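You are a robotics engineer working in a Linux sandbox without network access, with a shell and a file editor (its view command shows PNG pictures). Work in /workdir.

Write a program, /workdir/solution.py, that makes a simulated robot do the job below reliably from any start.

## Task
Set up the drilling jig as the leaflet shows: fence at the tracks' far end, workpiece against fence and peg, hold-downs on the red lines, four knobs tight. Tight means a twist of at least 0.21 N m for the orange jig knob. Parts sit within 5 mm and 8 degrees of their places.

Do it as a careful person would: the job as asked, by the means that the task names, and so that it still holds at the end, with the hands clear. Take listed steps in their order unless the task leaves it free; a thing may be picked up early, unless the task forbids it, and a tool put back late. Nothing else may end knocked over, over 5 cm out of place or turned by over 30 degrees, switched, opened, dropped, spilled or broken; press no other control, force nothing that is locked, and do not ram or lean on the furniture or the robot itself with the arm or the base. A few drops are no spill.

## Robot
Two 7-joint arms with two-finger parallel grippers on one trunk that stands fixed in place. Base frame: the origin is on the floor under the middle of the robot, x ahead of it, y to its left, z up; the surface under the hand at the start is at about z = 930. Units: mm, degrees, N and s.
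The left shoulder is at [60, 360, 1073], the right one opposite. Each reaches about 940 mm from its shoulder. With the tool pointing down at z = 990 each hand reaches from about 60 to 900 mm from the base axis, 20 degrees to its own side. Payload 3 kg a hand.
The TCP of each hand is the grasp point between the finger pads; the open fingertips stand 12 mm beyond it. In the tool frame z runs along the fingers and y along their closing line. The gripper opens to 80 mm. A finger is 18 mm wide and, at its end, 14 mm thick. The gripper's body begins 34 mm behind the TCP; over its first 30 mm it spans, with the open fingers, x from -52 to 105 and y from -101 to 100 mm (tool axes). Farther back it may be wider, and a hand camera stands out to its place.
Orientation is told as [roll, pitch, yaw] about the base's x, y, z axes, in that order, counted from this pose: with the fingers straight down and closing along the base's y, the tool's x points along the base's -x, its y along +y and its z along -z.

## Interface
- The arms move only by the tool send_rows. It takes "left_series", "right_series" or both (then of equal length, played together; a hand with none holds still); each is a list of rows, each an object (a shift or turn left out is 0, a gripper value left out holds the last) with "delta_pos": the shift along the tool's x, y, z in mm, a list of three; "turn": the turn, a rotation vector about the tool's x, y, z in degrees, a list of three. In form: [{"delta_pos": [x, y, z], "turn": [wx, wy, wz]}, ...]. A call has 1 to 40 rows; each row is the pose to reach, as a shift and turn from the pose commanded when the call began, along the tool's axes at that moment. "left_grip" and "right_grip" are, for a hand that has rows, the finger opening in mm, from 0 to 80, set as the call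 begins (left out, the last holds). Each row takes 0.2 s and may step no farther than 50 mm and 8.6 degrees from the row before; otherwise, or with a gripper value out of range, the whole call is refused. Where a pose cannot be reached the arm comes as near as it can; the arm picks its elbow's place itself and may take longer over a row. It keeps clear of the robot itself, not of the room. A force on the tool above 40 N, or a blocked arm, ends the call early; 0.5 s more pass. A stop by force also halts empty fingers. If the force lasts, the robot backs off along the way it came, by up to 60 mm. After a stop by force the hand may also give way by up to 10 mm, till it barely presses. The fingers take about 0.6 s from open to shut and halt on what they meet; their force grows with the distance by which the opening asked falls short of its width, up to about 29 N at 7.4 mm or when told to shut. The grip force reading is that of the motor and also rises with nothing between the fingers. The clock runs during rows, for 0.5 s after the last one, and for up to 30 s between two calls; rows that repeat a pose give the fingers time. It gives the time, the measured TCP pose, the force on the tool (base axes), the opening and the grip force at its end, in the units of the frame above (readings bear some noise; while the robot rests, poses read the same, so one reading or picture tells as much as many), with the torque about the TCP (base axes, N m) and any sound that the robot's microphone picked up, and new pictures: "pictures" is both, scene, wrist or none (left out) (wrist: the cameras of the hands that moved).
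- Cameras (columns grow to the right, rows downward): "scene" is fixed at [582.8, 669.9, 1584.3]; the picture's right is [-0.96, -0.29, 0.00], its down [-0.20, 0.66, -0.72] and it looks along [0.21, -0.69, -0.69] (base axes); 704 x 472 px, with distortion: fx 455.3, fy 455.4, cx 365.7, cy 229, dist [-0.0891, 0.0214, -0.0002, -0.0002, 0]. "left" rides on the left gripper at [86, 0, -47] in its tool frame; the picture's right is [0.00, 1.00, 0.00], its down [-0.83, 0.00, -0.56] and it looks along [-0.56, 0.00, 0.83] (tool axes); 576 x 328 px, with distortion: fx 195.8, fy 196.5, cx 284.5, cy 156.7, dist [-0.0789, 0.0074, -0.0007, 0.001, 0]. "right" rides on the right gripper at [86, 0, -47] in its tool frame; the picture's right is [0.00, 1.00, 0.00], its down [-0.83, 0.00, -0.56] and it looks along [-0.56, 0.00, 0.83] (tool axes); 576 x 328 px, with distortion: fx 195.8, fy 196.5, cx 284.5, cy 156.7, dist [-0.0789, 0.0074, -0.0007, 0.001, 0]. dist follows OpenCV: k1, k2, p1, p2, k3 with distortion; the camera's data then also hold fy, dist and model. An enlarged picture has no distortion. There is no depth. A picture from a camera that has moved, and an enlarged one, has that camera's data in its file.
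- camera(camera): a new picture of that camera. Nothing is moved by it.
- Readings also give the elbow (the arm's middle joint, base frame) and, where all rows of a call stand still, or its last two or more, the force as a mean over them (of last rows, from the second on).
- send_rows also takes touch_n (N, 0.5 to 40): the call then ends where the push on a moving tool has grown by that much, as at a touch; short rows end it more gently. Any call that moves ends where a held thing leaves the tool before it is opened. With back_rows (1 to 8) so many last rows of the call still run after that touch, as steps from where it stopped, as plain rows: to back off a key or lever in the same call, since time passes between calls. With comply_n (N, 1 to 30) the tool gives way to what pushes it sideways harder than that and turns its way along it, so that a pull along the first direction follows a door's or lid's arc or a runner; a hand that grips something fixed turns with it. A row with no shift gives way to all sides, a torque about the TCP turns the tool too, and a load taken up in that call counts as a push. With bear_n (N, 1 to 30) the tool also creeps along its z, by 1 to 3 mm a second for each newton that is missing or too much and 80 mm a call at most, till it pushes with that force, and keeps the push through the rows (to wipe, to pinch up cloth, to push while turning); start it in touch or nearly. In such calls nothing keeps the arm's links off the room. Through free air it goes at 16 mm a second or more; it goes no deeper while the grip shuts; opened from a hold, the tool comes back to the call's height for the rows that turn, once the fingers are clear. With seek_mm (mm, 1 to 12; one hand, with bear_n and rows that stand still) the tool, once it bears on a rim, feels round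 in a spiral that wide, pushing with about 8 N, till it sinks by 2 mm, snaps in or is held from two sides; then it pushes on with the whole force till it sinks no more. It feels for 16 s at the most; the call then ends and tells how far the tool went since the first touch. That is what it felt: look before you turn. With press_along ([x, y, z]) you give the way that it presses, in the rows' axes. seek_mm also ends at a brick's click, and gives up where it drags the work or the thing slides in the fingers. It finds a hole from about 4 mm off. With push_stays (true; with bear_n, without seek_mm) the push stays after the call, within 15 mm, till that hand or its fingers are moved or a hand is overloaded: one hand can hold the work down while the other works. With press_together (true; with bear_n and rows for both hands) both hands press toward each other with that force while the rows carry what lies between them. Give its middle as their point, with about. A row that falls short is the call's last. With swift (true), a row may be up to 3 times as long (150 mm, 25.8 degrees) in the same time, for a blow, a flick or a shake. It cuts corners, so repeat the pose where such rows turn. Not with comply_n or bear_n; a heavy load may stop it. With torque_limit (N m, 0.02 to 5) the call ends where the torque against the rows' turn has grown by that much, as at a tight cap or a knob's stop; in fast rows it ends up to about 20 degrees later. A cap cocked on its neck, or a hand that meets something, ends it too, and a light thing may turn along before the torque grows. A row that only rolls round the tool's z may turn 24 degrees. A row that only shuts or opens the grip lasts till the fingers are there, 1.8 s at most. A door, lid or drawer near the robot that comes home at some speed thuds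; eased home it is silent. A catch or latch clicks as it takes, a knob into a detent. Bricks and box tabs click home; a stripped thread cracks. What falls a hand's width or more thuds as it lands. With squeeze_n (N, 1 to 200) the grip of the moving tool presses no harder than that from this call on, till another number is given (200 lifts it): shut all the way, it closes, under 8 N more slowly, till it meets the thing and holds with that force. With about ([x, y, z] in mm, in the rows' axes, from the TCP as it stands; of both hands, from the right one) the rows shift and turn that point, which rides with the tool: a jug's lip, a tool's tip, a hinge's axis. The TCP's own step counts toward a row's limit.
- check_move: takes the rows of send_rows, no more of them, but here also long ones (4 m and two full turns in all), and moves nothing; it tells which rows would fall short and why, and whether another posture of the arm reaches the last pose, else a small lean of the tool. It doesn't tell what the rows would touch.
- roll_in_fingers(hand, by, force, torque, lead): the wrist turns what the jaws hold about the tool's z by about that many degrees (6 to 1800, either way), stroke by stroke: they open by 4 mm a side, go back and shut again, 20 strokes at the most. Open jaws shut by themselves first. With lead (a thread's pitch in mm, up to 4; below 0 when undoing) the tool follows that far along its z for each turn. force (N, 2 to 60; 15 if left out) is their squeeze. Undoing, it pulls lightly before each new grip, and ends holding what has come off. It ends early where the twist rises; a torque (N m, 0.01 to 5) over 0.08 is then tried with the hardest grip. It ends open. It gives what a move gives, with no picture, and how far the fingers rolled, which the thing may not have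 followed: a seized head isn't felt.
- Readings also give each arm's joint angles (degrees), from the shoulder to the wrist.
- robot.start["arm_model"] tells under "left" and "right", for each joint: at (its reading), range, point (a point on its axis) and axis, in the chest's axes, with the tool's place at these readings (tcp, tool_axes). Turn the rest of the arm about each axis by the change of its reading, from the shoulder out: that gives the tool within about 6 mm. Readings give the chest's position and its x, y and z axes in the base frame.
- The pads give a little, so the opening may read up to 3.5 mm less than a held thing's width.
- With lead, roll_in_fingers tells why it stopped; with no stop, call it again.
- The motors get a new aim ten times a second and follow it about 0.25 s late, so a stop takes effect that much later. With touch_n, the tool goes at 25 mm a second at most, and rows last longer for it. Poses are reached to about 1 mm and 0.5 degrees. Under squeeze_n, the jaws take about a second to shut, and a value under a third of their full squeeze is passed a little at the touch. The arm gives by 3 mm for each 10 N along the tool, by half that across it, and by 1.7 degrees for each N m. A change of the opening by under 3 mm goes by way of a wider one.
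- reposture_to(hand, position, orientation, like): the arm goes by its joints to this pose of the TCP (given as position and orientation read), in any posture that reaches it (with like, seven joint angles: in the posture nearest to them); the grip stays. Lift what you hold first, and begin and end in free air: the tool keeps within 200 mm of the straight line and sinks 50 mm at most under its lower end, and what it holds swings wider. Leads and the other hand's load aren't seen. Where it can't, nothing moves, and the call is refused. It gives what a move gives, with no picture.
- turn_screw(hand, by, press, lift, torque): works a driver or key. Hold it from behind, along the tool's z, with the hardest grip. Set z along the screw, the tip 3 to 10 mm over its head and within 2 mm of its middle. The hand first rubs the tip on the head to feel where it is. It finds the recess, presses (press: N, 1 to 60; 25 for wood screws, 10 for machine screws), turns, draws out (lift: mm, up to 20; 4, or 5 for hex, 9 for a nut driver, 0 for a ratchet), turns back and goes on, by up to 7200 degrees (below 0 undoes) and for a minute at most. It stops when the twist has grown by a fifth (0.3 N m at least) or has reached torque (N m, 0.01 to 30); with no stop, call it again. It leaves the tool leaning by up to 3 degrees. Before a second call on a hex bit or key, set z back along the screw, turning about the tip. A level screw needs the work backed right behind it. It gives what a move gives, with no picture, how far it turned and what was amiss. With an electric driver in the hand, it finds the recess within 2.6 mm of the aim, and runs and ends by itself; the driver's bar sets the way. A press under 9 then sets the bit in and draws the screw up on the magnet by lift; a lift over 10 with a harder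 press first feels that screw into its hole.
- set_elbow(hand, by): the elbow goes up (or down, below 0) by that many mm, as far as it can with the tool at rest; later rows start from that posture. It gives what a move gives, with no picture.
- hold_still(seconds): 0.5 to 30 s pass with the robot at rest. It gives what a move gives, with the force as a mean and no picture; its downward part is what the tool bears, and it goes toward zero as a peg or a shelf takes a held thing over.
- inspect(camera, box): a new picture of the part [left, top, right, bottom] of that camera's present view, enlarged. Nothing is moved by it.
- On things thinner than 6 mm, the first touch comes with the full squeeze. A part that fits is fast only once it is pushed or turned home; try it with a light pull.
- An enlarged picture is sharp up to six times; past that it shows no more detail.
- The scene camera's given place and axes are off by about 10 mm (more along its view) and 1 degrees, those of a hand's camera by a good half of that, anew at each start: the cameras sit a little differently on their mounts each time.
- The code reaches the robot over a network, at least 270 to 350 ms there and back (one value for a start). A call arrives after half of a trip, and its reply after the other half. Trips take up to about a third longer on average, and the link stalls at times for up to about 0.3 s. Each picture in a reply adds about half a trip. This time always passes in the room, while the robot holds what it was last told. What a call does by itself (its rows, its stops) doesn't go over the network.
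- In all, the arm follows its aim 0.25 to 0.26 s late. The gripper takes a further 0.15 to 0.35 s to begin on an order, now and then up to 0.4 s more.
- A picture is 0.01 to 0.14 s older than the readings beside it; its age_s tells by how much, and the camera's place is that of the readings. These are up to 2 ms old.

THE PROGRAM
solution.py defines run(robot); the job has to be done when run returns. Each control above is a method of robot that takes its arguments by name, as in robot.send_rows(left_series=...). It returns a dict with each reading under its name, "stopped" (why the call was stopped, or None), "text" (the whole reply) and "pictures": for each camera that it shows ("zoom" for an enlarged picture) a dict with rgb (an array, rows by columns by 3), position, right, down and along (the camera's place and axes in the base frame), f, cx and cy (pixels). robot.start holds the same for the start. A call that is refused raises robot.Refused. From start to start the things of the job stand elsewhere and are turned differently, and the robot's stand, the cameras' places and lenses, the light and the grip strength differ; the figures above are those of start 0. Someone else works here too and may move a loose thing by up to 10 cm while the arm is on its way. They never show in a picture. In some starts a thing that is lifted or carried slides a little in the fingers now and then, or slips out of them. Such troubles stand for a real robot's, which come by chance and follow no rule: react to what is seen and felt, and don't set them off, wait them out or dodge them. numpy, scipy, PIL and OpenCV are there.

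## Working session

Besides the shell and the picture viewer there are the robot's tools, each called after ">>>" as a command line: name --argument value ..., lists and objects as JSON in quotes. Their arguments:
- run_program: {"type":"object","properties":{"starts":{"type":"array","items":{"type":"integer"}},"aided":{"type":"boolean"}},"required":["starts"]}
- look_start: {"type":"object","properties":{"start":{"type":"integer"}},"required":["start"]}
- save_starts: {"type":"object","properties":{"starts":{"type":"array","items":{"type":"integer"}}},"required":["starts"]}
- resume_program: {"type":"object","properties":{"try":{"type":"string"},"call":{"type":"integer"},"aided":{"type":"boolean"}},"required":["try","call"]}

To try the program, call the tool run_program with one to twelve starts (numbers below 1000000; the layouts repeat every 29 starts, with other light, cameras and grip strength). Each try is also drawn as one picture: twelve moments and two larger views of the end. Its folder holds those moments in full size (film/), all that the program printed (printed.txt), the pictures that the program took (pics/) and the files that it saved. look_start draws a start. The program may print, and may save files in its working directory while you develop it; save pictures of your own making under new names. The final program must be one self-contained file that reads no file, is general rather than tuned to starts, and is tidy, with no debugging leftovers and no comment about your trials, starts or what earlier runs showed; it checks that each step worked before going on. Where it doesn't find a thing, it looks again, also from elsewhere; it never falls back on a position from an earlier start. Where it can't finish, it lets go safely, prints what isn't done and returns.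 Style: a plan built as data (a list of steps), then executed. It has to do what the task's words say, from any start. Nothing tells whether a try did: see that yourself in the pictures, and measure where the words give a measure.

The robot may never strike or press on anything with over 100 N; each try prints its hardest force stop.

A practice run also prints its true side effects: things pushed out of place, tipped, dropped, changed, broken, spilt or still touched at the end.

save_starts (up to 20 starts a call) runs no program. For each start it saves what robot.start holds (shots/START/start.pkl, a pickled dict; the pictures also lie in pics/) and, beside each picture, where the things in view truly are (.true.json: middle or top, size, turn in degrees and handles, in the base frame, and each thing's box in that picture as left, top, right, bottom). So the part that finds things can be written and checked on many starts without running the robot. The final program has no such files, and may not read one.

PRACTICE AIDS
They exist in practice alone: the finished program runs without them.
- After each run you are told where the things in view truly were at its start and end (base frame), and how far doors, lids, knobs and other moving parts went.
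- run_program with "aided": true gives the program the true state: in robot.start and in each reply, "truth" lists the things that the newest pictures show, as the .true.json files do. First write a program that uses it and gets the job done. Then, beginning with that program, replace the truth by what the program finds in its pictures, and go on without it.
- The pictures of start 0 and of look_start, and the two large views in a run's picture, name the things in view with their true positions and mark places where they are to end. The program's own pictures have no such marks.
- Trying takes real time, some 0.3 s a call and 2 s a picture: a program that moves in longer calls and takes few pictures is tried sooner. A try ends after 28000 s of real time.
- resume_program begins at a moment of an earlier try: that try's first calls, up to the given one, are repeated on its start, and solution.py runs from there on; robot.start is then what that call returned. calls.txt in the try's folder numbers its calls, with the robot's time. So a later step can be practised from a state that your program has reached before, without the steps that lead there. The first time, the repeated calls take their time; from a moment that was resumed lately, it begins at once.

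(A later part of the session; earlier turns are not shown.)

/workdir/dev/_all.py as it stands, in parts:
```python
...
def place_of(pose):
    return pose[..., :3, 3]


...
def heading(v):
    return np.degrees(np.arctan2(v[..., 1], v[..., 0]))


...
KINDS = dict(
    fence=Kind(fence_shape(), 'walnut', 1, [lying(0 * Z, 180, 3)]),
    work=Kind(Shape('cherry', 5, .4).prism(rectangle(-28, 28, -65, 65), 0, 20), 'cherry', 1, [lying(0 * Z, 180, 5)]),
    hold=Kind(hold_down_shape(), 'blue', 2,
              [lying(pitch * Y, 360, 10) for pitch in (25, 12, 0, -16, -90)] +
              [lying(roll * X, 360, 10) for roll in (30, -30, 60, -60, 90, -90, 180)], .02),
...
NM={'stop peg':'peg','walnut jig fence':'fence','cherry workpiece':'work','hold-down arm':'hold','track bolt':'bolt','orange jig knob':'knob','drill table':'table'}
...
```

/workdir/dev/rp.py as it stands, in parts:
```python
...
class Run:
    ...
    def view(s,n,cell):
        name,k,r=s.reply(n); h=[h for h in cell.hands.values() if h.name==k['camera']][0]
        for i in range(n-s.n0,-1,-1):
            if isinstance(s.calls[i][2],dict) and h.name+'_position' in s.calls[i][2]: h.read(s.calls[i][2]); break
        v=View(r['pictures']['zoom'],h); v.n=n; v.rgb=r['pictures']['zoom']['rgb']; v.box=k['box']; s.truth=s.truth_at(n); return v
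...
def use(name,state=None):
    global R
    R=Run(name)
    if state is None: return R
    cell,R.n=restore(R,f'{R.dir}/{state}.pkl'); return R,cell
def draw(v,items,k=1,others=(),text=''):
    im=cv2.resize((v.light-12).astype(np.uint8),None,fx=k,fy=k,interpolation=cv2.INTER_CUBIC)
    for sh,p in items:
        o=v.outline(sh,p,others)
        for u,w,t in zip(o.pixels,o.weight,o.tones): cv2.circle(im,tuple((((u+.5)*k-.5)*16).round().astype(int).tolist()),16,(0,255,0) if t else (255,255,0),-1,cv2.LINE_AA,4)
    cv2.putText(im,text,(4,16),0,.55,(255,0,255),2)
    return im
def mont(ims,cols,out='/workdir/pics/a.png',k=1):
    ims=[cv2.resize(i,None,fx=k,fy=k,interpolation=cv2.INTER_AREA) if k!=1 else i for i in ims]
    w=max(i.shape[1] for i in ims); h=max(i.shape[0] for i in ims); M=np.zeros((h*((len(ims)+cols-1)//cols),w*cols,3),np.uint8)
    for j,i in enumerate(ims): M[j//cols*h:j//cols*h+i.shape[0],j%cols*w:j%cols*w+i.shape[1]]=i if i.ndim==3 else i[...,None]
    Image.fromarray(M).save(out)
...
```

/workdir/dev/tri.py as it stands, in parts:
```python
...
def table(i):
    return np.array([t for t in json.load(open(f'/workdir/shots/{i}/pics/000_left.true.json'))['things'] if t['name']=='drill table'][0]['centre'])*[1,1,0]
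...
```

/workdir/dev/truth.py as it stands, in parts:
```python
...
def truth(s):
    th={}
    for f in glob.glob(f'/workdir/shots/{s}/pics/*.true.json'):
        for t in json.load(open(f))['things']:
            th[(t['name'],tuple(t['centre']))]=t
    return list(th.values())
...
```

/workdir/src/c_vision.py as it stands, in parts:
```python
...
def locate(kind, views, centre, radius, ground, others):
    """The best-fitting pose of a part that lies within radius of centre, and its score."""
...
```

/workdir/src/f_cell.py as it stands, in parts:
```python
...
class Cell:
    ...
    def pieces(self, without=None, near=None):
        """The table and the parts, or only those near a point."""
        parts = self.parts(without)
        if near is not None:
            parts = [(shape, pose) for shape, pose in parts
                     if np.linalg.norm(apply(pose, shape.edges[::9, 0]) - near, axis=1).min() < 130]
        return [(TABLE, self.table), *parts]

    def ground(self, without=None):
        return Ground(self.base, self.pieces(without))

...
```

>>> run_program --starts '[0,2,3,5,6,7,9,11,12,14]' --aided true

```text
start 0: the program ran to its end; ended at 106 s after 68 calls; force stops 0; side effects: none; picture: runs/014_start0/film.png
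truly, at the start (base frame, mm): stop peg middle [769.0, 349.0, 964.0], turned 142.0 degrees; walnut jig fence middle [715.0, 197.0, 958.0], turned 0.0 degrees; cherry workpiece middle [670.0, -234.0, 952.0], turned -24.0 degrees; hold-down arm middle [544.0, -384.0, 942.0], turned -41.0 degrees; hold-down arm middle [827.0, -276.0, 949.0], turned -166.0 degrees; track bolt middle [650.0, 385.0, 955.0], turned -16.0 degrees; track bolt middle [869.0, 334.0, 967.0], turned 39.0 degrees; track bolt middle [572.0, 270.0, 967.0], turned -109.0 degrees; track bolt middle [855.0, 35.0, 967.0], turned -89.0 degrees; orange jig knob middle [562.0, -288.0, 953.0], turned 174.0 degrees; orange jig knob middle [585.0, -452.0, 941.0], turned 25.0 degrees; orange jig knob middle [658.0, -320.0, 953.0], turned -105.0 degrees; orange jig knob middle [734.0, -421.0, 941.0], turned 99.0 degrees; drill table middle [710.0, -10.0, 960.0], turned -90.0 degrees; jig parts board middle [740.0, -10.0, 946.0], turned -90.0 degrees
truly, at the end (base frame, mm): stop peg middle [769.0, 349.0, 964.0], turned 142.0 degrees; walnut jig fence middle [715.0, 197.0, 958.0], turned 0.0 degrees; cherry workpiece middle [670.0, -234.0, 952.0], turned -24.0 degrees; hold-down arm middle [544.0, -384.0, 942.0], turned -41.0 degrees; hold-down arm middle [827.0, -276.0, 949.0], turned -166.0 degrees; track bolt middle [650.0, 385.0, 955.0], turned -16.0 degrees; track bolt middle [869.0, 334.0, 967.0], turned 39.0 degrees; track bolt middle [572.0, 270.0, 967.0], turned -109.0 degrees; track bolt middle [855.0, 35.0, 967.0], turned -89.0 degrees; orange jig knob middle [562.0, -288.0, 953.0], turned 174.0 degrees; orange jig knob middle [585.0, -452.0, 941.0], turned 25.0 degrees; orange jig knob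 middle [658.0, -320.0, 953.0], turned -105.0 degrees; orange jig knob middle [734.0, -421.0, 941.0], turned 99.0 degrees; drill table middle [710.0, -10.0, 960.0], turned -90.0 degrees; jig parts board middle [740.0, -10.0, 946.0], turned -90.0 degrees; leaflet middle [1048.0, 9.0, 1063.0], turned -92.0 degrees
missing {} 48 98 68 186 min score 0.61

start 2: the program ran to its end; ended at 99 s after 60 calls; force stops 0; side effects: none; picture: runs/014_start2/film.png
truly, at the start (base frame, mm): stop peg middle [850.0, 257.0, 964.0], turned -126.0 degrees; walnut jig fence middle [760.0, 157.0, 958.0], turned 179.0 degrees; cherry workpiece middle [655.0, -269.0, 952.0], turned 0.0 degrees; hold-down arm middle [534.0, -337.0, 943.0], turned 166.0 degrees; hold-down arm middle [840.0, -376.0, 949.0], turned 92.0 degrees; track bolt middle [842.0, 218.0, 967.0], turned 16.0 degrees; track bolt middle [556.0, 330.0, 955.0], turned 60.0 degrees; track bolt middle [519.0, 91.0, 955.0], turned -96.0 degrees; track bolt middle [761.0, 307.0, 967.0], turned -146.0 degrees; orange jig knob middle [615.0, -345.0, 953.0], turned -180.0 degrees; orange jig knob middle [550.0, -452.0, 941.0], turned -124.0 degrees; orange jig knob middle [754.0, -385.0, 953.0], turned -144.0 degrees; orange jig knob middle [683.0, -505.0, 941.0], turned -80.0 degrees; drill table middle [710.0, -60.0, 960.0], turned -90.0 degrees; jig parts board middle [740.0, -60.0, 946.0], turned -90.0 degrees
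truly, at the end (base frame, mm): stop peg middle [850.0, 257.0, 964.0], turned -126.0 degrees; walnut jig fence middle [760.0, 157.0, 958.0], turned 179.0 degrees; cherry workpiece middle [655.0, -269.0, 952.0], turned 0.0 degrees; hold-down arm middle [534.0, -337.0, 943.0], turned 166.0 degrees; hold-down arm middle [840.0, -376.0, 949.0], turned 92.0 degrees; track bolt middle [842.0, 218.0, 967.0], turned 16.0 degrees; track bolt middle [556.0, 330.0, 955.0], turned 60.0 degrees; track bolt middle [519.0, 91.0, 955.0], turned -96.0 degrees; track bolt middle [761.0, 307.0, 967.0], turned -146.0 degrees; orange jig knob middle [615.0, -345.0, 953.0], turned -180.0 degrees; orange jig knob middle [550.0, -452.0, 941.0], turned -124.0 degrees; orange jig knob middle [754.0, -385.0, 953.0], turned -144.0 degrees; orange jig knob middle [683.0, -505.0, 941.0], turned -80.0 degrees; drill table middle [710.0, -60.0, 960.0], turned -90.0 degrees; jig parts board middle [740.0, -60.0, 946.0], turned -90.0 degrees; leaflet middle [1051.0, -97.0, 1063.0], turned -89.0 degrees
missing {} 49 96 60 168 min score 0.55

start 3: the program ran to its end; ended at 102 s after 65 calls; force stops 0; side effects: none; picture: runs/014_start3/film.png
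truly, at the start (base frame, mm): stop peg middle [810.0, 436.0, 964.0], turned 169.0 degrees; walnut jig fence middle [715.0, 297.0, 958.0], turned 0.0 degrees; cherry workpiece middle [655.0, -119.0, 952.0], turned 0.0 degrees; hold-down arm middle [610.0, -332.0, 937.0], turned -124.0 degrees; hold-down arm middle [835.0, -267.0, 949.0], turned 142.0 degrees; track bolt middle [672.0, 346.0, 967.0], turned 78.0 degrees; track bolt middle [779.0, 493.0, 955.0], turned -111.0 degrees; track bolt middle [730.0, 512.0, 955.0], turned -46.0 degrees; track bolt middle [579.0, 398.0, 967.0], turned -51.0 degrees; orange jig knob middle [534.0, -200.0, 945.0], turned -70.0 degrees; orange jig knob middle [537.0, -311.0, 941.0], turned 17.0 degrees; orange jig knob middle [690.0, -195.0, 953.0], turned -180.0 degrees; orange jig knob middle [703.0, -332.0, 941.0], turned -57.0 degrees; drill table middle [710.0, 90.0, 960.0], turned -90.0 degrees; jig parts board middle [740.0, 90.0, 946.0], turned -90.0 degrees; long cardboard box middle [740.0, -630.0, 1030.0], turned -178.0 degrees
truly, at the end (base frame, mm): stop peg middle [810.0, 436.0, 964.0], turned 169.0 degrees; walnut jig fence middle [715.0, 297.0, 958.0], turned 0.0 degrees; cherry workpiece middle [655.0, -119.0, 952.0], turned 0.0 degrees; hold-down arm middle [610.0, -332.0, 937.0], turned -124.0 degrees; hold-down arm middle [835.0, -267.0, 949.0], turned 142.0 degrees; track bolt middle [672.0, 346.0, 967.0], turned 78.0 degrees; track bolt middle [779.0, 493.0, 955.0], turned -111.0 degrees; track bolt middle [730.0, 512.0, 955.0], turned -46.0 degrees; track bolt middle [579.0, 398.0, 967.0], turned -51.0 degrees; orange jig knob middle [534.0, -200.0, 945.0], turned -70.0 degrees; orange jig knob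 middle [537.0, -311.0, 941.0], turned 17.0 degrees; orange jig knob middle [690.0, -195.0, 953.0], turned -180.0 degrees; orange jig knob middle [703.0, -332.0, 941.0], turned -57.0 degrees; drill table middle [710.0, 90.0, 960.0], turned -90.0 degrees; jig parts board middle [740.0, 90.0, 946.0], turned -90.0 degrees; end chest top drawer middle [514.0, -530.0, 785.0], slid to 0.0 (shut 0.0, open 420.0)
truly, parts that move: end chest top drawer slides from 0 (shut) to 420 (open) mm: 0 at the start, 0 to 0 on the way, 0 at the end
missing {} 48 101 65 185 min score 0.53

start 5: the program ran to its end; ended at 97 s after 62 calls; force stops 0; side effects: none; picture: runs/014_start5/film.png
truly, at the start (base frame, mm): stop peg middle [808.0, 250.0, 964.0], turned 147.0 degrees; walnut jig fence middle [765.0, 197.0, 958.0], turned 0.0 degrees; cherry workpiece middle [705.0, -219.0, 952.0], turned 0.0 degrees; hold-down arm middle [775.0, -437.0, 937.0], turned -64.0 degrees; hold-down arm middle [593.0, -206.0, 943.0], turned 117.0 degrees; track bolt middle [732.0, 409.0, 955.0], turned 170.0 degrees; track bolt middle [598.0, 121.0, 955.0], turned -17.0 degrees; track bolt middle [579.0, 226.0, 955.0], turned 10.0 degrees; track bolt middle [572.0, 298.0, 955.0], turned 10.0 degrees; orange jig knob middle [649.0, -298.0, 953.0], turned -6.0 degrees; orange jig knob middle [563.0, -294.0, 941.0], turned 154.0 degrees; orange jig knob middle [713.0, -281.0, 953.0], turned -174.0 degrees; orange jig knob middle [790.0, -336.0, 953.0], turned -123.0 degrees; drill table middle [760.0, -10.0, 960.0], turned -90.0 degrees; jig parts board middle [790.0, -10.0, 946.0], turned -90.0 degrees
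truly, at the end (base frame, mm): stop peg middle [808.0, 250.0, 964.0], turned 147.0 degrees; walnut jig fence middle [765.0, 197.0, 958.0], turned 0.0 degrees; cherry workpiece middle [705.0, -219.0, 952.0], turned 0.0 degrees; hold-down arm middle [775.0, -437.0, 937.0], turned -64.0 degrees; hold-down arm middle [593.0, -206.0, 943.0], turned 117.0 degrees; track bolt middle [732.0, 409.0, 955.0], turned 170.0 degrees; track bolt middle [598.0, 121.0, 955.0], turned -17.0 degrees; track bolt middle [579.0, 226.0, 955.0], turned 10.0 degrees; track bolt middle [572.0, 298.0, 955.0], turned 10.0 degrees; orange jig knob middle [649.0, -298.0, 953.0], turned -6.0 degrees; orange jig knob middle [563.0, -294.0, 941.0], turned 154.0 degrees; orange jig knob middle [713.0, -281.0, 953.0], turned -174.0 degrees; orange jig knob middle [790.0, -336.0, 953.0], turned -123.0 degrees; drill table middle [760.0, -10.0, 960.0], turned -90.0 degrees; jig parts board middle [790.0, -10.0, 946.0], turned -90.0 degrees; leaflet middle [1103.0, -9.0, 1063.0], turned -88.0 degrees
truly, parts that move: end chest top drawer slides from 0 (shut) to 420 (open) mm: 0 at the start, 0 to 0 on the way, 0 at the end
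missing {} 47 96 62 181 min score 0.55

start 6: the program ran to its end; ended at 105 s after 62 calls; force stops 0; side effects: none; picture: runs/014_start6/film.png
truly, at the start (base frame, mm): stop peg middle [858.0, 392.0, 964.0], turned -125.0 degrees; walnut jig fence middle [715.0, 247.0, 958.0], turned 0.0 degrees; cherry workpiece middle [655.0, -169.0, 952.0], turned 0.0 degrees; hold-down arm middle [530.0, -74.0, 937.0], turned 91.0 degrees; hold-down arm middle [856.0, -287.0, 949.0], turned 72.0 degrees; track bolt middle [703.0, 465.0, 938.0], turned -6.0 degrees; track bolt middle [658.0, 436.0, 955.0], turned 8.0 degrees; track bolt middle [904.0, 233.0, 967.0], turned 53.0 degrees; track bolt middle [909.0, 187.0, 967.0], turned 39.0 degrees; orange jig knob middle [628.0, -228.0, 953.0], turned -2.0 degrees; orange jig knob middle [592.0, -306.0, 953.0], turned 48.0 degrees; orange jig knob middle [765.0, -252.0, 953.0], turned 1.0 degrees; orange jig knob middle [776.0, -322.0, 953.0], turned 158.0 degrees; drill table middle [710.0, 40.0, 960.0], turned -90.0 degrees; jig parts board middle [740.0, 40.0, 946.0], turned -90.0 degrees
truly, at the end (base frame, mm): stop peg middle [858.0, 392.0, 964.0], turned -125.0 degrees; walnut jig fence middle [715.0, 247.0, 958.0], turned 0.0 degrees; cherry workpiece middle [655.0, -169.0, 952.0], turned 0.0 degrees; hold-down arm middle [530.0, -74.0, 937.0], turned 91.0 degrees; hold-down arm middle [856.0, -287.0, 949.0], turned 72.0 degrees; track bolt middle [703.0, 465.0, 938.0], turned -6.0 degrees; track bolt middle [658.0, 436.0, 955.0], turned 8.0 degrees; track bolt middle [904.0, 233.0, 967.0], turned 53.0 degrees; track bolt middle [909.0, 187.0, 967.0], turned 39.0 degrees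; orange jig knob middle [628.0, -228.0, 953.0], turned -2.0 degrees; orange jig knob middle [592.0, -306.0, 953.0], turned 48.0 degrees; orange jig knob middle [765.0, -252.0, 953.0], turned 1.0 degrees; orange jig knob middle [776.0, -322.0, 953.0], turned 158.0 degrees; drill table middle [710.0, 40.0, 960.0], turned -90.0 degrees; jig parts board middle [740.0, 40.0, 946.0], turned -90.0 degrees; leaflet middle [1046.0, 121.0, 1063.0], turned -92.0 degrees
missing {} 51 104 62 185 min score 0.48

start 7: the program ran to its end; ended at 101 s after 60 calls; force stops 0; side effects: none; picture: runs/014_start7/film.png
truly, at the start (base frame, mm): stop peg middle [889.0, 362.0, 964.0], turned 39.0 degrees; walnut jig fence middle [715.0, 247.0, 958.0], turned 0.0 degrees; cherry workpiece middle [655.0, -169.0, 952.0], turned 0.0 degrees; hold-down arm middle [810.0, -186.0, 958.0], turned -128.0 degrees; hold-down arm middle [785.0, -380.0, 937.0], turned 153.0 degrees; track bolt middle [523.0, 345.0, 955.0], turned -115.0 degrees; track bolt middle [843.0, 377.0, 967.0], turned 135.0 degrees; track bolt middle [544.0, 107.0, 955.0], turned 106.0 degrees; track bolt middle [589.0, 322.0, 967.0], turned -34.0 degrees; orange jig knob middle [535.0, -207.0, 941.0], turned 103.0 degrees; orange jig knob middle [589.0, -274.0, 953.0], turned 150.0 degrees; orange jig knob middle [712.0, -258.0, 953.0], turned 73.0 degrees; orange jig knob middle [648.0, -368.0, 941.0], turned -87.0 degrees; drill table middle [710.0, 40.0, 960.0], turned -90.0 degrees; jig parts board middle [740.0, 40.0, 946.0], turned -90.0 degrees
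truly, at the end (base frame, mm): stop peg middle [889.0, 362.0, 964.0], turned 39.0 degrees; walnut jig fence middle [715.0, 247.0, 958.0], turned 0.0 degrees; cherry workpiece middle [655.0, -169.0, 952.0], turned 0.0 degrees; hold-down arm middle [810.0, -186.0, 958.0], turned -128.0 degrees; hold-down arm middle [785.0, -380.0, 937.0], turned 153.0 degrees; track bolt middle [523.0, 345.0, 955.0], turned -115.0 degrees; track bolt middle [843.0, 377.0, 967.0], turned 135.0 degrees; track bolt middle [544.0, 107.0, 955.0], turned 106.0 degrees; track bolt middle [589.0, 322.0, 967.0], turned -34.0 degrees; orange jig knob middle [535.0, -207.0, 941.0], turned 103.0 degrees; orange jig knob middle [589.0, -274.0, 953.0], turned 150.0 degrees; orange jig knob middle [712.0, -258.0, 953.0], turned 73.0 degrees; orange jig knob middle [648.0, -368.0, 941.0], turned -87.0 degrees; drill table middle [710.0, 40.0, 960.0], turned -90.0 degrees; jig parts board middle [740.0, 40.0, 946.0], turned -90.0 degrees; leaflet middle [1048.0, 110.0, 1063.0], turned -90.0 degrees
missing {} 50 99 60 184 min score 0.64

start 9: the program ran to its end; ended at 112 s after 70 calls; force stops 0; side effects: none; picture: runs/014_start9/film.png
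truly, at the start (base frame, mm): stop peg middle [764.0, 258.0, 964.0], turned -129.0 degrees; walnut jig fence middle [735.0, 190.0, 958.0], turned 5.0 degrees; cherry workpiece middle [655.0, -219.0, 952.0], turned 0.0 degrees; hold-down arm middle [790.0, -251.0, 958.0], turned -90.0 degrees; hold-down arm middle [732.0, -418.0, 937.0], turned -16.0 degrees; track bolt middle [771.0, 383.0, 955.0], turned 23.0 degrees; track bolt middle [580.0, 289.0, 967.0], turned 103.0 degrees; track bolt middle [822.0, 358.0, 967.0], turned -98.0 degrees; track bolt middle [876.0, 285.0, 967.0], turned 167.0 degrees; orange jig knob middle [615.0, -329.0, 953.0], turned -28.0 degrees; orange jig knob middle [611.0, -459.0, 941.0], turned 14.0 degrees; orange jig knob middle [744.0, -310.0, 953.0], turned -5.0 degrees; orange jig knob middle [670.0, -436.0, 941.0], turned -158.0 degrees; drill table middle [710.0, -10.0, 960.0], turned -90.0 degrees; jig parts board middle [740.0, -10.0, 946.0], turned -90.0 degrees
truly, at the end (base frame, mm): stop peg middle [764.0, 258.0, 964.0], turned -129.0 degrees; walnut jig fence middle [735.0, 190.0, 958.0], turned 5.0 degrees; cherry workpiece middle [655.0, -219.0, 952.0], turned 0.0 degrees; hold-down arm middle [790.0, -251.0, 958.0], turned -90.0 degrees; hold-down arm middle [732.0, -418.0, 937.0], turned -16.0 degrees; track bolt middle [771.0, 383.0, 955.0], turned 23.0 degrees; track bolt middle [580.0, 289.0, 967.0], turned 103.0 degrees; track bolt middle [822.0, 358.0, 967.0], turned -98.0 degrees; track bolt middle [876.0, 285.0, 967.0], turned 167.0 degrees; orange jig knob middle [615.0, -329.0, 953.0], turned -28.0 degrees; orange jig knob middle [611.0, -459.0, 941.0], turned 14.0 degrees; orange jig knob middle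 [744.0, -310.0, 953.0], turned -5.0 degrees; orange jig knob middle [670.0, -436.0, 941.0], turned -158.0 degrees; drill table middle [710.0, -10.0, 960.0], turned -90.0 degrees; jig parts board middle [740.0, -10.0, 946.0], turned -90.0 degrees; end chest top drawer middle [514.0, -630.0, 785.0], slid to 0.0 (shut 0.0, open 420.0)
truly, parts that move: end chest top drawer slides from 0 (shut) to 420 (open) mm: 0 at the start, 0 to 0 on the way, 0 at the end; narrow chest top drawer slides from 0 (shut) to 420 (open) mm: 0 at the start, 0 to 0 on the way, 0 at the end
missing {} 48 109 70 204 min score 0.53

start 11: the program ran to its end; ended at 107 s after 63 calls; force stops 0; side effects: none; picture: runs/014_start11/film.png
truly, at the start (base frame, mm): stop peg middle [804.0, 438.0, 964.0], turned -128.0 degrees; walnut jig fence middle [712.0, 338.0, 958.0], turned 163.0 degrees; cherry workpiece middle [655.0, -119.0, 952.0], turned 0.0 degrees; hold-down arm middle [780.0, -120.0, 958.0], turned -118.0 degrees; hold-down arm middle [786.0, -298.0, 943.0], turned -78.0 degrees; track bolt middle [563.0, 438.0, 967.0], turned -50.0 degrees; track bolt middle [549.0, 154.0, 955.0], turned -177.0 degrees; track bolt middle [850.0, 452.0, 967.0], turned -130.0 degrees; track bolt middle [904.0, 367.0, 967.0], turned 83.0 degrees; orange jig knob middle [615.0, -195.0, 953.0], turned 180.0 degrees; orange jig knob middle [615.0, -260.0, 953.0], turned 180.0 degrees; orange jig knob middle [717.0, -195.0, 953.0], turned -119.0 degrees; orange jig knob middle [775.0, -227.0, 953.0], turned -84.0 degrees; drill table middle [710.0, 90.0, 960.0], turned -90.0 degrees; jig parts board middle [740.0, 90.0, 946.0], turned -90.0 degrees
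truly, at the end (base frame, mm): stop peg middle [804.0, 438.0, 964.0], turned -128.0 degrees; walnut jig fence middle [712.0, 338.0, 958.0], turned 163.0 degrees; cherry workpiece middle [655.0, -119.0, 952.0], turned 0.0 degrees; hold-down arm middle [780.0, -120.0, 958.0], turned -118.0 degrees; hold-down arm middle [786.0, -298.0, 943.0], turned -78.0 degrees; track bolt middle [563.0, 438.0, 967.0], turned -50.0 degrees; track bolt middle [549.0, 154.0, 955.0], turned -177.0 degrees; track bolt middle [850.0, 452.0, 967.0], turned -130.0 degrees; track bolt middle [904.0, 367.0, 967.0], turned 83.0 degrees; orange jig knob middle [615.0, -195.0, 953.0], turned 180.0 degrees; orange jig knob middle [615.0, -260.0, 953.0], turned 180.0 degrees; orange jig knob middle [717.0, -195.0, 953.0], turned -119.0 degrees; orange jig knob middle [775.0, -227.0, 953.0], turned -84.0 degrees; drill table middle [710.0, 90.0, 960.0], turned -90.0 degrees; jig parts board middle [740.0, 90.0, 946.0], turned -90.0 degrees; leaflet middle [1045.0, 96.0, 1063.0], turned -87.0 degrees
missing {} 52 104 63 180 min score 0.55

start 12: the program ran to its end; ended at 96 s after 59 calls; force stops 0; side effects: none; picture: runs/014_start12/film.png
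truly, at the start (base frame, mm): stop peg middle [823.0, 407.0, 964.0], turned -171.0 degrees; walnut jig fence middle [715.0, 247.0, 958.0], turned 0.0 degrees; cherry workpiece middle [655.0, -169.0, 952.0], turned 0.0 degrees; hold-down arm middle [816.0, -172.0, 958.0], turned -74.0 degrees; hold-down arm middle [791.0, -364.0, 942.0], turned 8.0 degrees; track bolt middle [676.0, 356.0, 967.0], turned -23.0 degrees; track bolt middle [687.0, 471.0, 955.0], turned 156.0 degrees; track bolt middle [525.0, 293.0, 955.0], turned -55.0 degrees; track bolt middle [844.0, 366.0, 967.0], turned 135.0 degrees; orange jig knob middle [537.0, -253.0, 941.0], turned -131.0 degrees; orange jig knob middle [572.0, -392.0, 941.0], turned -148.0 degrees; orange jig knob middle [708.0, -245.0, 953.0], turned -111.0 degrees; orange jig knob middle [667.0, -323.0, 953.0], turned 70.0 degrees; drill table middle [710.0, 40.0, 960.0], turned -90.0 degrees; jig parts board middle [740.0, 40.0, 946.0], turned -90.0 degrees
truly, at the end (base frame, mm): stop peg middle [823.0, 407.0, 964.0], turned -171.0 degrees; walnut jig fence middle [715.0, 247.0, 958.0], turned 0.0 degrees; cherry workpiece middle [655.0, -169.0, 952.0], turned 0.0 degrees; hold-down arm middle [816.0, -172.0, 958.0], turned -74.0 degrees; hold-down arm middle [791.0, -364.0, 942.0], turned 8.0 degrees; track bolt middle [676.0, 356.0, 967.0], turned -23.0 degrees; track bolt middle [687.0, 471.0, 955.0], turned 156.0 degrees; track bolt middle [525.0, 293.0, 955.0], turned -55.0 degrees; track bolt middle [844.0, 366.0, 967.0], turned 135.0 degrees; orange jig knob middle [537.0, -253.0, 941.0], turned -131.0 degrees; orange jig knob middle [572.0, -392.0, 941.0], turned -148.0 degrees; orange jig knob middle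 [708.0, -245.0, 953.0], turned -111.0 degrees; orange jig knob middle [667.0, -323.0, 953.0], turned 70.0 degrees; drill table middle [710.0, 40.0, 960.0], turned -90.0 degrees; jig parts board middle [740.0, 40.0, 946.0], turned -90.0 degrees; leaflet middle [1039.0, 36.0, 1063.0], turned -90.0 degrees
missing {} 48 94 59 165 min score 0.55

start 14: the program ran to its end; ended at 97 s after 60 calls; force stops 0; side effects: none; picture: runs/014_start14/film.png
truly, at the start (base frame, mm): stop peg middle [845.0, 409.0, 964.0], turned -79.0 degrees; walnut jig fence middle [683.0, 250.0, 958.0], turned -6.0 degrees; cherry workpiece middle [655.0, -169.0, 952.0], turned 0.0 degrees; hold-down arm middle [726.0, -371.0, 943.0], turned -95.0 degrees; hold-down arm middle [850.0, -201.0, 958.0], turned -90.0 degrees; track bolt middle [679.0, 456.0, 955.0], turned -45.0 degrees; track bolt middle [544.0, 166.0, 955.0], turned -96.0 degrees; track bolt middle [610.0, 428.0, 955.0], turned 77.0 degrees; track bolt middle [515.0, 396.0, 937.0], turned -171.0 degrees; orange jig knob middle [615.0, -245.0, 953.0], turned 180.0 degrees; orange jig knob middle [555.0, -348.0, 945.0], turned 179.0 degrees; orange jig knob middle [736.0, -281.0, 953.0], turned -12.0 degrees; orange jig knob middle [654.0, -392.0, 941.0], turned 14.0 degrees; drill table middle [710.0, 40.0, 960.0], turned -90.0 degrees; jig parts board middle [740.0, 40.0, 946.0], turned -90.0 degrees
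truly, at the end (base frame, mm): stop peg middle [845.0, 409.0, 964.0], turned -79.0 degrees; walnut jig fence middle [683.0, 250.0, 958.0], turned -6.0 degrees; cherry workpiece middle [655.0, -169.0, 952.0], turned 0.0 degrees; hold-down arm middle [726.0, -371.0, 943.0], turned -95.0 degrees; hold-down arm middle [850.0, -201.0, 958.0], turned -90.0 degrees; track bolt middle [679.0, 456.0, 955.0], turned -45.0 degrees; track bolt middle [544.0, 166.0, 955.0], turned -96.0 degrees; track bolt middle [610.0, 428.0, 955.0], turned 77.0 degrees; track bolt middle [515.0, 396.0, 937.0], turned -171.0 degrees; orange jig knob middle [615.0, -245.0, 953.0], turned -180.0 degrees; orange jig knob middle [555.0, -348.0, 945.0], turned 179.0 degrees; orange jig knob middle [736.0, -281.0, 953.0], turned -11.0 degrees; orange jig knob middle [654.0, -392.0, 941.0], turned 14.0 degrees; drill table middle [710.0, 40.0, 960.0], turned -90.0 degrees; jig parts board middle [740.0, 40.0, 946.0], turned -90.0 degrees; end chest top drawer middle [514.0, -580.0, 785.0], slid to 0.0 (shut 0.0, open 420.0)
truly, parts that move: end chest top drawer slides from 0 (shut) to 420 (open) mm: 0 at the start, 0 to 0 on the way, 0 at the end
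missing {} 48 96 60 178 min score 0.61
```

```bash
cd /workdir; cat > dev/t9.py <<'E'
import rp,sys,glob,truth as TR
from rp import *
for d in sorted(glob.glob(f'/workdir/runs/{sys.argv[1]}_start*'),key=lambda d:int(d.split('start')[1])):
    n=d.split('/')[-1]; r,c=use(n,'state0'); k=int(n.split('start')[1])%29; tr=TR.truth(k)
    tb=[t for t in tr if t['name']=='drill table'][0]['centre']; out=[]; E=[]
    for t in c.things:
        g=min((x for x in tr if NM.get(x['name'])==t.kind),key=lambda x:np.linalg.norm(t.middle-x['centre'])); e=t.middle-g['centre']; tl=np.degrees(np.arccos(np.clip(t.pose[2,2],-1,1)))
        E.append(e)
        if np.linalg.norm(e)>2.5 or abs(tl-g['tilt'])>3 or t.score<.56: out.append(f"{t.kind}#{t.views[0].n} {e.round(1)} T{tl:.0f}/{g['tilt']} s{t.score:.2f}")
    L=[l for l in open(d+'/log.txt') if ' locate ' in l]; bad=[l.split('locate')[1][:18] for l in L if 'ERR' in l and np.linalg.norm(np.array(l.split('ERR [')[1].split(']')[0].split(),float))>20 and float(l.split('] ')[2].split()[0])>.33]
    print(k,(place_of(c.table)-tb-18*Z).round(2),heading(c.table[:,0]).round(2),'med',np.median(np.abs(E),0).round(1),len(L),' | '.join(out),'FALSE',bad)
E
python3 dev/t9.py 014
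```

```text
0 [-0.14 -0.04 -0.2 ] -0.16 med [1.1 0.3 0.4] 24 bolt#53 [ 2.5 -5.4 -0. ] T3/0 s0.64 | peg#59 [ 3.8 -2.5  3.2] T3/0 s0.66 | bolt#60 [ 1.5 -5.   8.4] T2/0 s0.62 | hold#65 [-59.2 384.2  51.2] T62/16 s0.63 | bolt#67 [ 2.3 -2.8  2.8] T2/0 s0.61 FALSE [' hold [58] 0.56 [6', ' hold [65] 0.63 [ ', ' hold [66] 0.56 [7']
2 [-0.07  0.02  0.09] -0.01 med [0.3 0.4 0.7] 16 hold#40 [-0.4  0.1  2.3] T12/16 s0.56 | knob#45 [-1.1 -0.9  0.1] T0/0 s0.55 FALSE []
3 [-0.13  0.07 -0.13] 0.17 med [0.5 0.7 0.4] 21 hold#48 [1.8 2.8 5.6] T11/16 s0.61 | peg#65 [-0.8  0.5  0.3] T0/0 s0.53 FALSE [' hold [41] 0.58 [ ', ' bolt [44] 0.54 [ ']
5 [-0.07 -0.09  0.11] 0.14 med [0.5 0.5 0.5] 18 work#36 [ 0.2 -0.5  0.2] T0/0 s0.55 FALSE []
6 [ 0.08 -0.32 -0.03] 0.04 med [0.6 0.6 0.4] 18 work#35 [-0.6 -1.1  0.3] T0/0 s0.52 | bolt#59 [ 1.  -0.8  0.4] T101/101 s0.48 FALSE [' bolt [41] 0.40 [5']
7 [ 0.02 -0.28 -0.12] 0.34 med [0.6 0.4 0.2] 16  FALSE [' bolt [45] 0.50 [ ']
9 [-0.11  0.12 -0.02] -0.07 med [0.4 2.1 0.3] 26 work#34 [0.6 3.6 0.1] T0/0 s0.68 | knob#36 [1.6 7.7 0.2] T0/0 s0.68 | hold#40 [0.3 3.1 2.5] T15/16 s0.85 | knob#43 [-4.5  2.2  0.3] T0/0 s0.59 | knob#51 [ 0.8  3.  -0. ] T0/0 s0.86 | knob#52 [ 0.7  3.4 -0. ] T0/0 s0.79 | fence#57 [ 0.1  0.  -0.2] T0/0 s0.53 FALSE [' hold [41] 0.63 [ ', ' hold [42] 0.60 [ ', ' bolt [44] 0.37 [ ', ' hold [49] 0.56 [ ', ' hold [50] 0.58 [ ']
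11 [-0.05 -0.33 -0.02] -0.03 med [0.6 0.5 0.2] 19 peg#61 [ 0.2 -0.3  0.5] T0/0 s0.55 FALSE [' bolt [47] 0.48 [ ']
12 [-0.07  0.01 -0.01] 0.09 med [0.2 0.5 0.1] 15 work#35 [ 0.4 -0.7  0.1] T0/0 s0.55 FALSE []
14 [-0.03 -0.05 -0.03] 0.04 med [0.2 0.4 0.2] 16  FALSE []
```

```bash
cd /workdir; grep calibrate runs/014_start{0,9,7,3}/log.txt | cut -c1-260; grep -E "hold \[(41|48)|bolt \[44" runs/014_start3/log.txt; grep -E "bolt \[45" runs/014_start7/log.txt;  grep -E "bolt \[47" runs/014_start11/log.txt
cat > dev/t10.py <<'E'
import rp,sys,glob,truth as TR
from rp import *
ims=[]
for n,k,kind in (('014_start3',41,'hold'),('014_start3',48,'hold'),('014_start3',44,'bolt'),('014_start7',45,'bolt'),('014_start11',47,'bolt'),('014_start6',59,'bolt'),('014_start2',45,'knob'),('014_start6',35,'work'),('014_start3',65,'peg')):
    r,c=use(n,'state0'); v=r.view(k,c); r.quiet=True
    l=[l for l in open(r.dir+'/log.txt') if f'locate {kind} [{k}]' in l][0]; p=np.array(l.split('] ')[2].split('[')[1].split(),float)
    me=[t for t in c.things if t.kind==kind and np.linalg.norm(t.middle-p)<12]; me=me[0] if me else None
    pose,s=locate(kind,[v],p,12,c.ground(me),c.pieces(me,p)); ims.append(draw(v,[(KINDS[kind].shape,pose)],text=f'{n} {kind} {s:.2f}'))
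mont(ims,3,k=.85)
E
python3 dev/t10.py
```

```text
runs/014_start0/log.txt:[31 48s] calibrate [709.1  -9.9 959.8] yaw 0.3 tilt 0.0 ERR [-0.9  0.1 -0.2] true yaw -90.0 tilt 0 [0.4  0.39 0.33 0.62 0.77 0.71 0.12 0.54 0.31 0.2  0.32 0.63 0.08 0.73 0.52 0.49 0.73 0.66 0.71 0.65]
runs/014_start0/log.txt:[31 48s] calibrate [709.9 -10.  959.8] yaw -0.2 tilt 0.0 ERR [-0.1 -0.  -0.2] true yaw -90.0 tilt 0 [0.15 0.56 0.39 0.22 0.42 0.7  0.09 0.88 0.63 0.71 0.86 0.86 0.86 0.88]
runs/014_start9/log.txt:[31 48s] calibrate [709.9  -9.9 960. ] yaw -0.0 tilt 0.0 ERR [-0.1  0.1 -0. ] true yaw -90.0 tilt 0 [0.77 0.83 0.82 0.39 0.39 0.36 0.85 0.65 0.75 0.81 0.82 0.83 0.81 0.09 0.51 0.27 0.16 0.38 0.5  0.09]
runs/014_start9/log.txt:[31 48s] calibrate [709.9  -9.9 960. ] yaw -0.1 tilt 0.1 ERR [-0.1  0.1 -0. ] true yaw -90.0 tilt 0 [0.86 0.67 0.76 0.84 0.84 0.83 0.81 0.1  0.54 0.36 0.19 0.46 0.59 0.06]
runs/014_start7/log.txt:[31 50s] calibrate [710.1  39.7 959.9] yaw 0.3 tilt 0.0 ERR [ 0.1 -0.3 -0.1] true yaw -90.0 tilt 0 [0.75 0.77 0.79 0.76 0.82 0.83 0.83 0.59 0.68 0.82 0.76 0.8  0.84 0.86 0.61 0.7  0.84 0.88 0.82 0.82]
runs/014_start7/log.txt:[31 50s] calibrate [710.   39.7 959.9] yaw 0.3 tilt 0.1 ERR [ 0.  -0.3 -0.1] true yaw -90.0 tilt 0 [0.84 0.62 0.7  0.82 0.77 0.79 0.84 0.87 0.64 0.73 0.85 0.89 0.82 0.84]
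runs/014_start3/log.txt:[31 48s] calibrate [709.9  90.1 959.9] yaw 0.1 tilt 0.0 ERR [-0.1  0.1 -0.1] true yaw -90.0 tilt 0 [0.71 0.79 0.77 0.74 0.83 0.81 0.87 0.6  0.67 0.82 0.77 0.8  0.85 0.88 0.6  0.67 0.87 0.81 0.83 0.82]
runs/014_start3/log.txt:[31 48s] calibrate [709.9  90.1 959.9] yaw 0.2 tilt 0.0 ERR [-0.1  0.1 -0.1] true yaw -90.0 tilt 0 [0.87 0.62 0.67 0.83 0.8  0.8  0.85 0.89 0.62 0.69 0.87 0.82 0.84 0.83]
[41 59s] locate hold [41] 0.58 [ 622.4 -319.3  950.5] yaw 49.3 tilt 20.8 ERR [12.4 12.7 13.5] true yaw -124.0 tilt 16
[44 59s] locate bolt [44] 0.54 [ 727.4 -133.9  969.1] yaw -176.3 tilt 98.0 ERR [  55.4 -479.9    2.1] true yaw 78.0 tilt 0
[48 70s] locate hold [48] 0.61 [ 611.8 -329.2  942.6] yaw 56.5 tilt 10.7 ERR [1.8 2.8 5.6] true yaw -124.0 tilt 16
[45 62s] locate bolt [45] 0.50 [ 726.9 -183.8  969.3] yaw -177.2 tilt 98.0 ERR [ 182.9 -290.8   14.3] true yaw 106.0 tilt 0
[47 65s] locate bolt [47] 0.48 [ 726.6 -127.9  970.4] yaw 85.9 tilt 101.0 ERR [ 177.6 -281.9   15.4] true yaw -177.0 tilt 0
```

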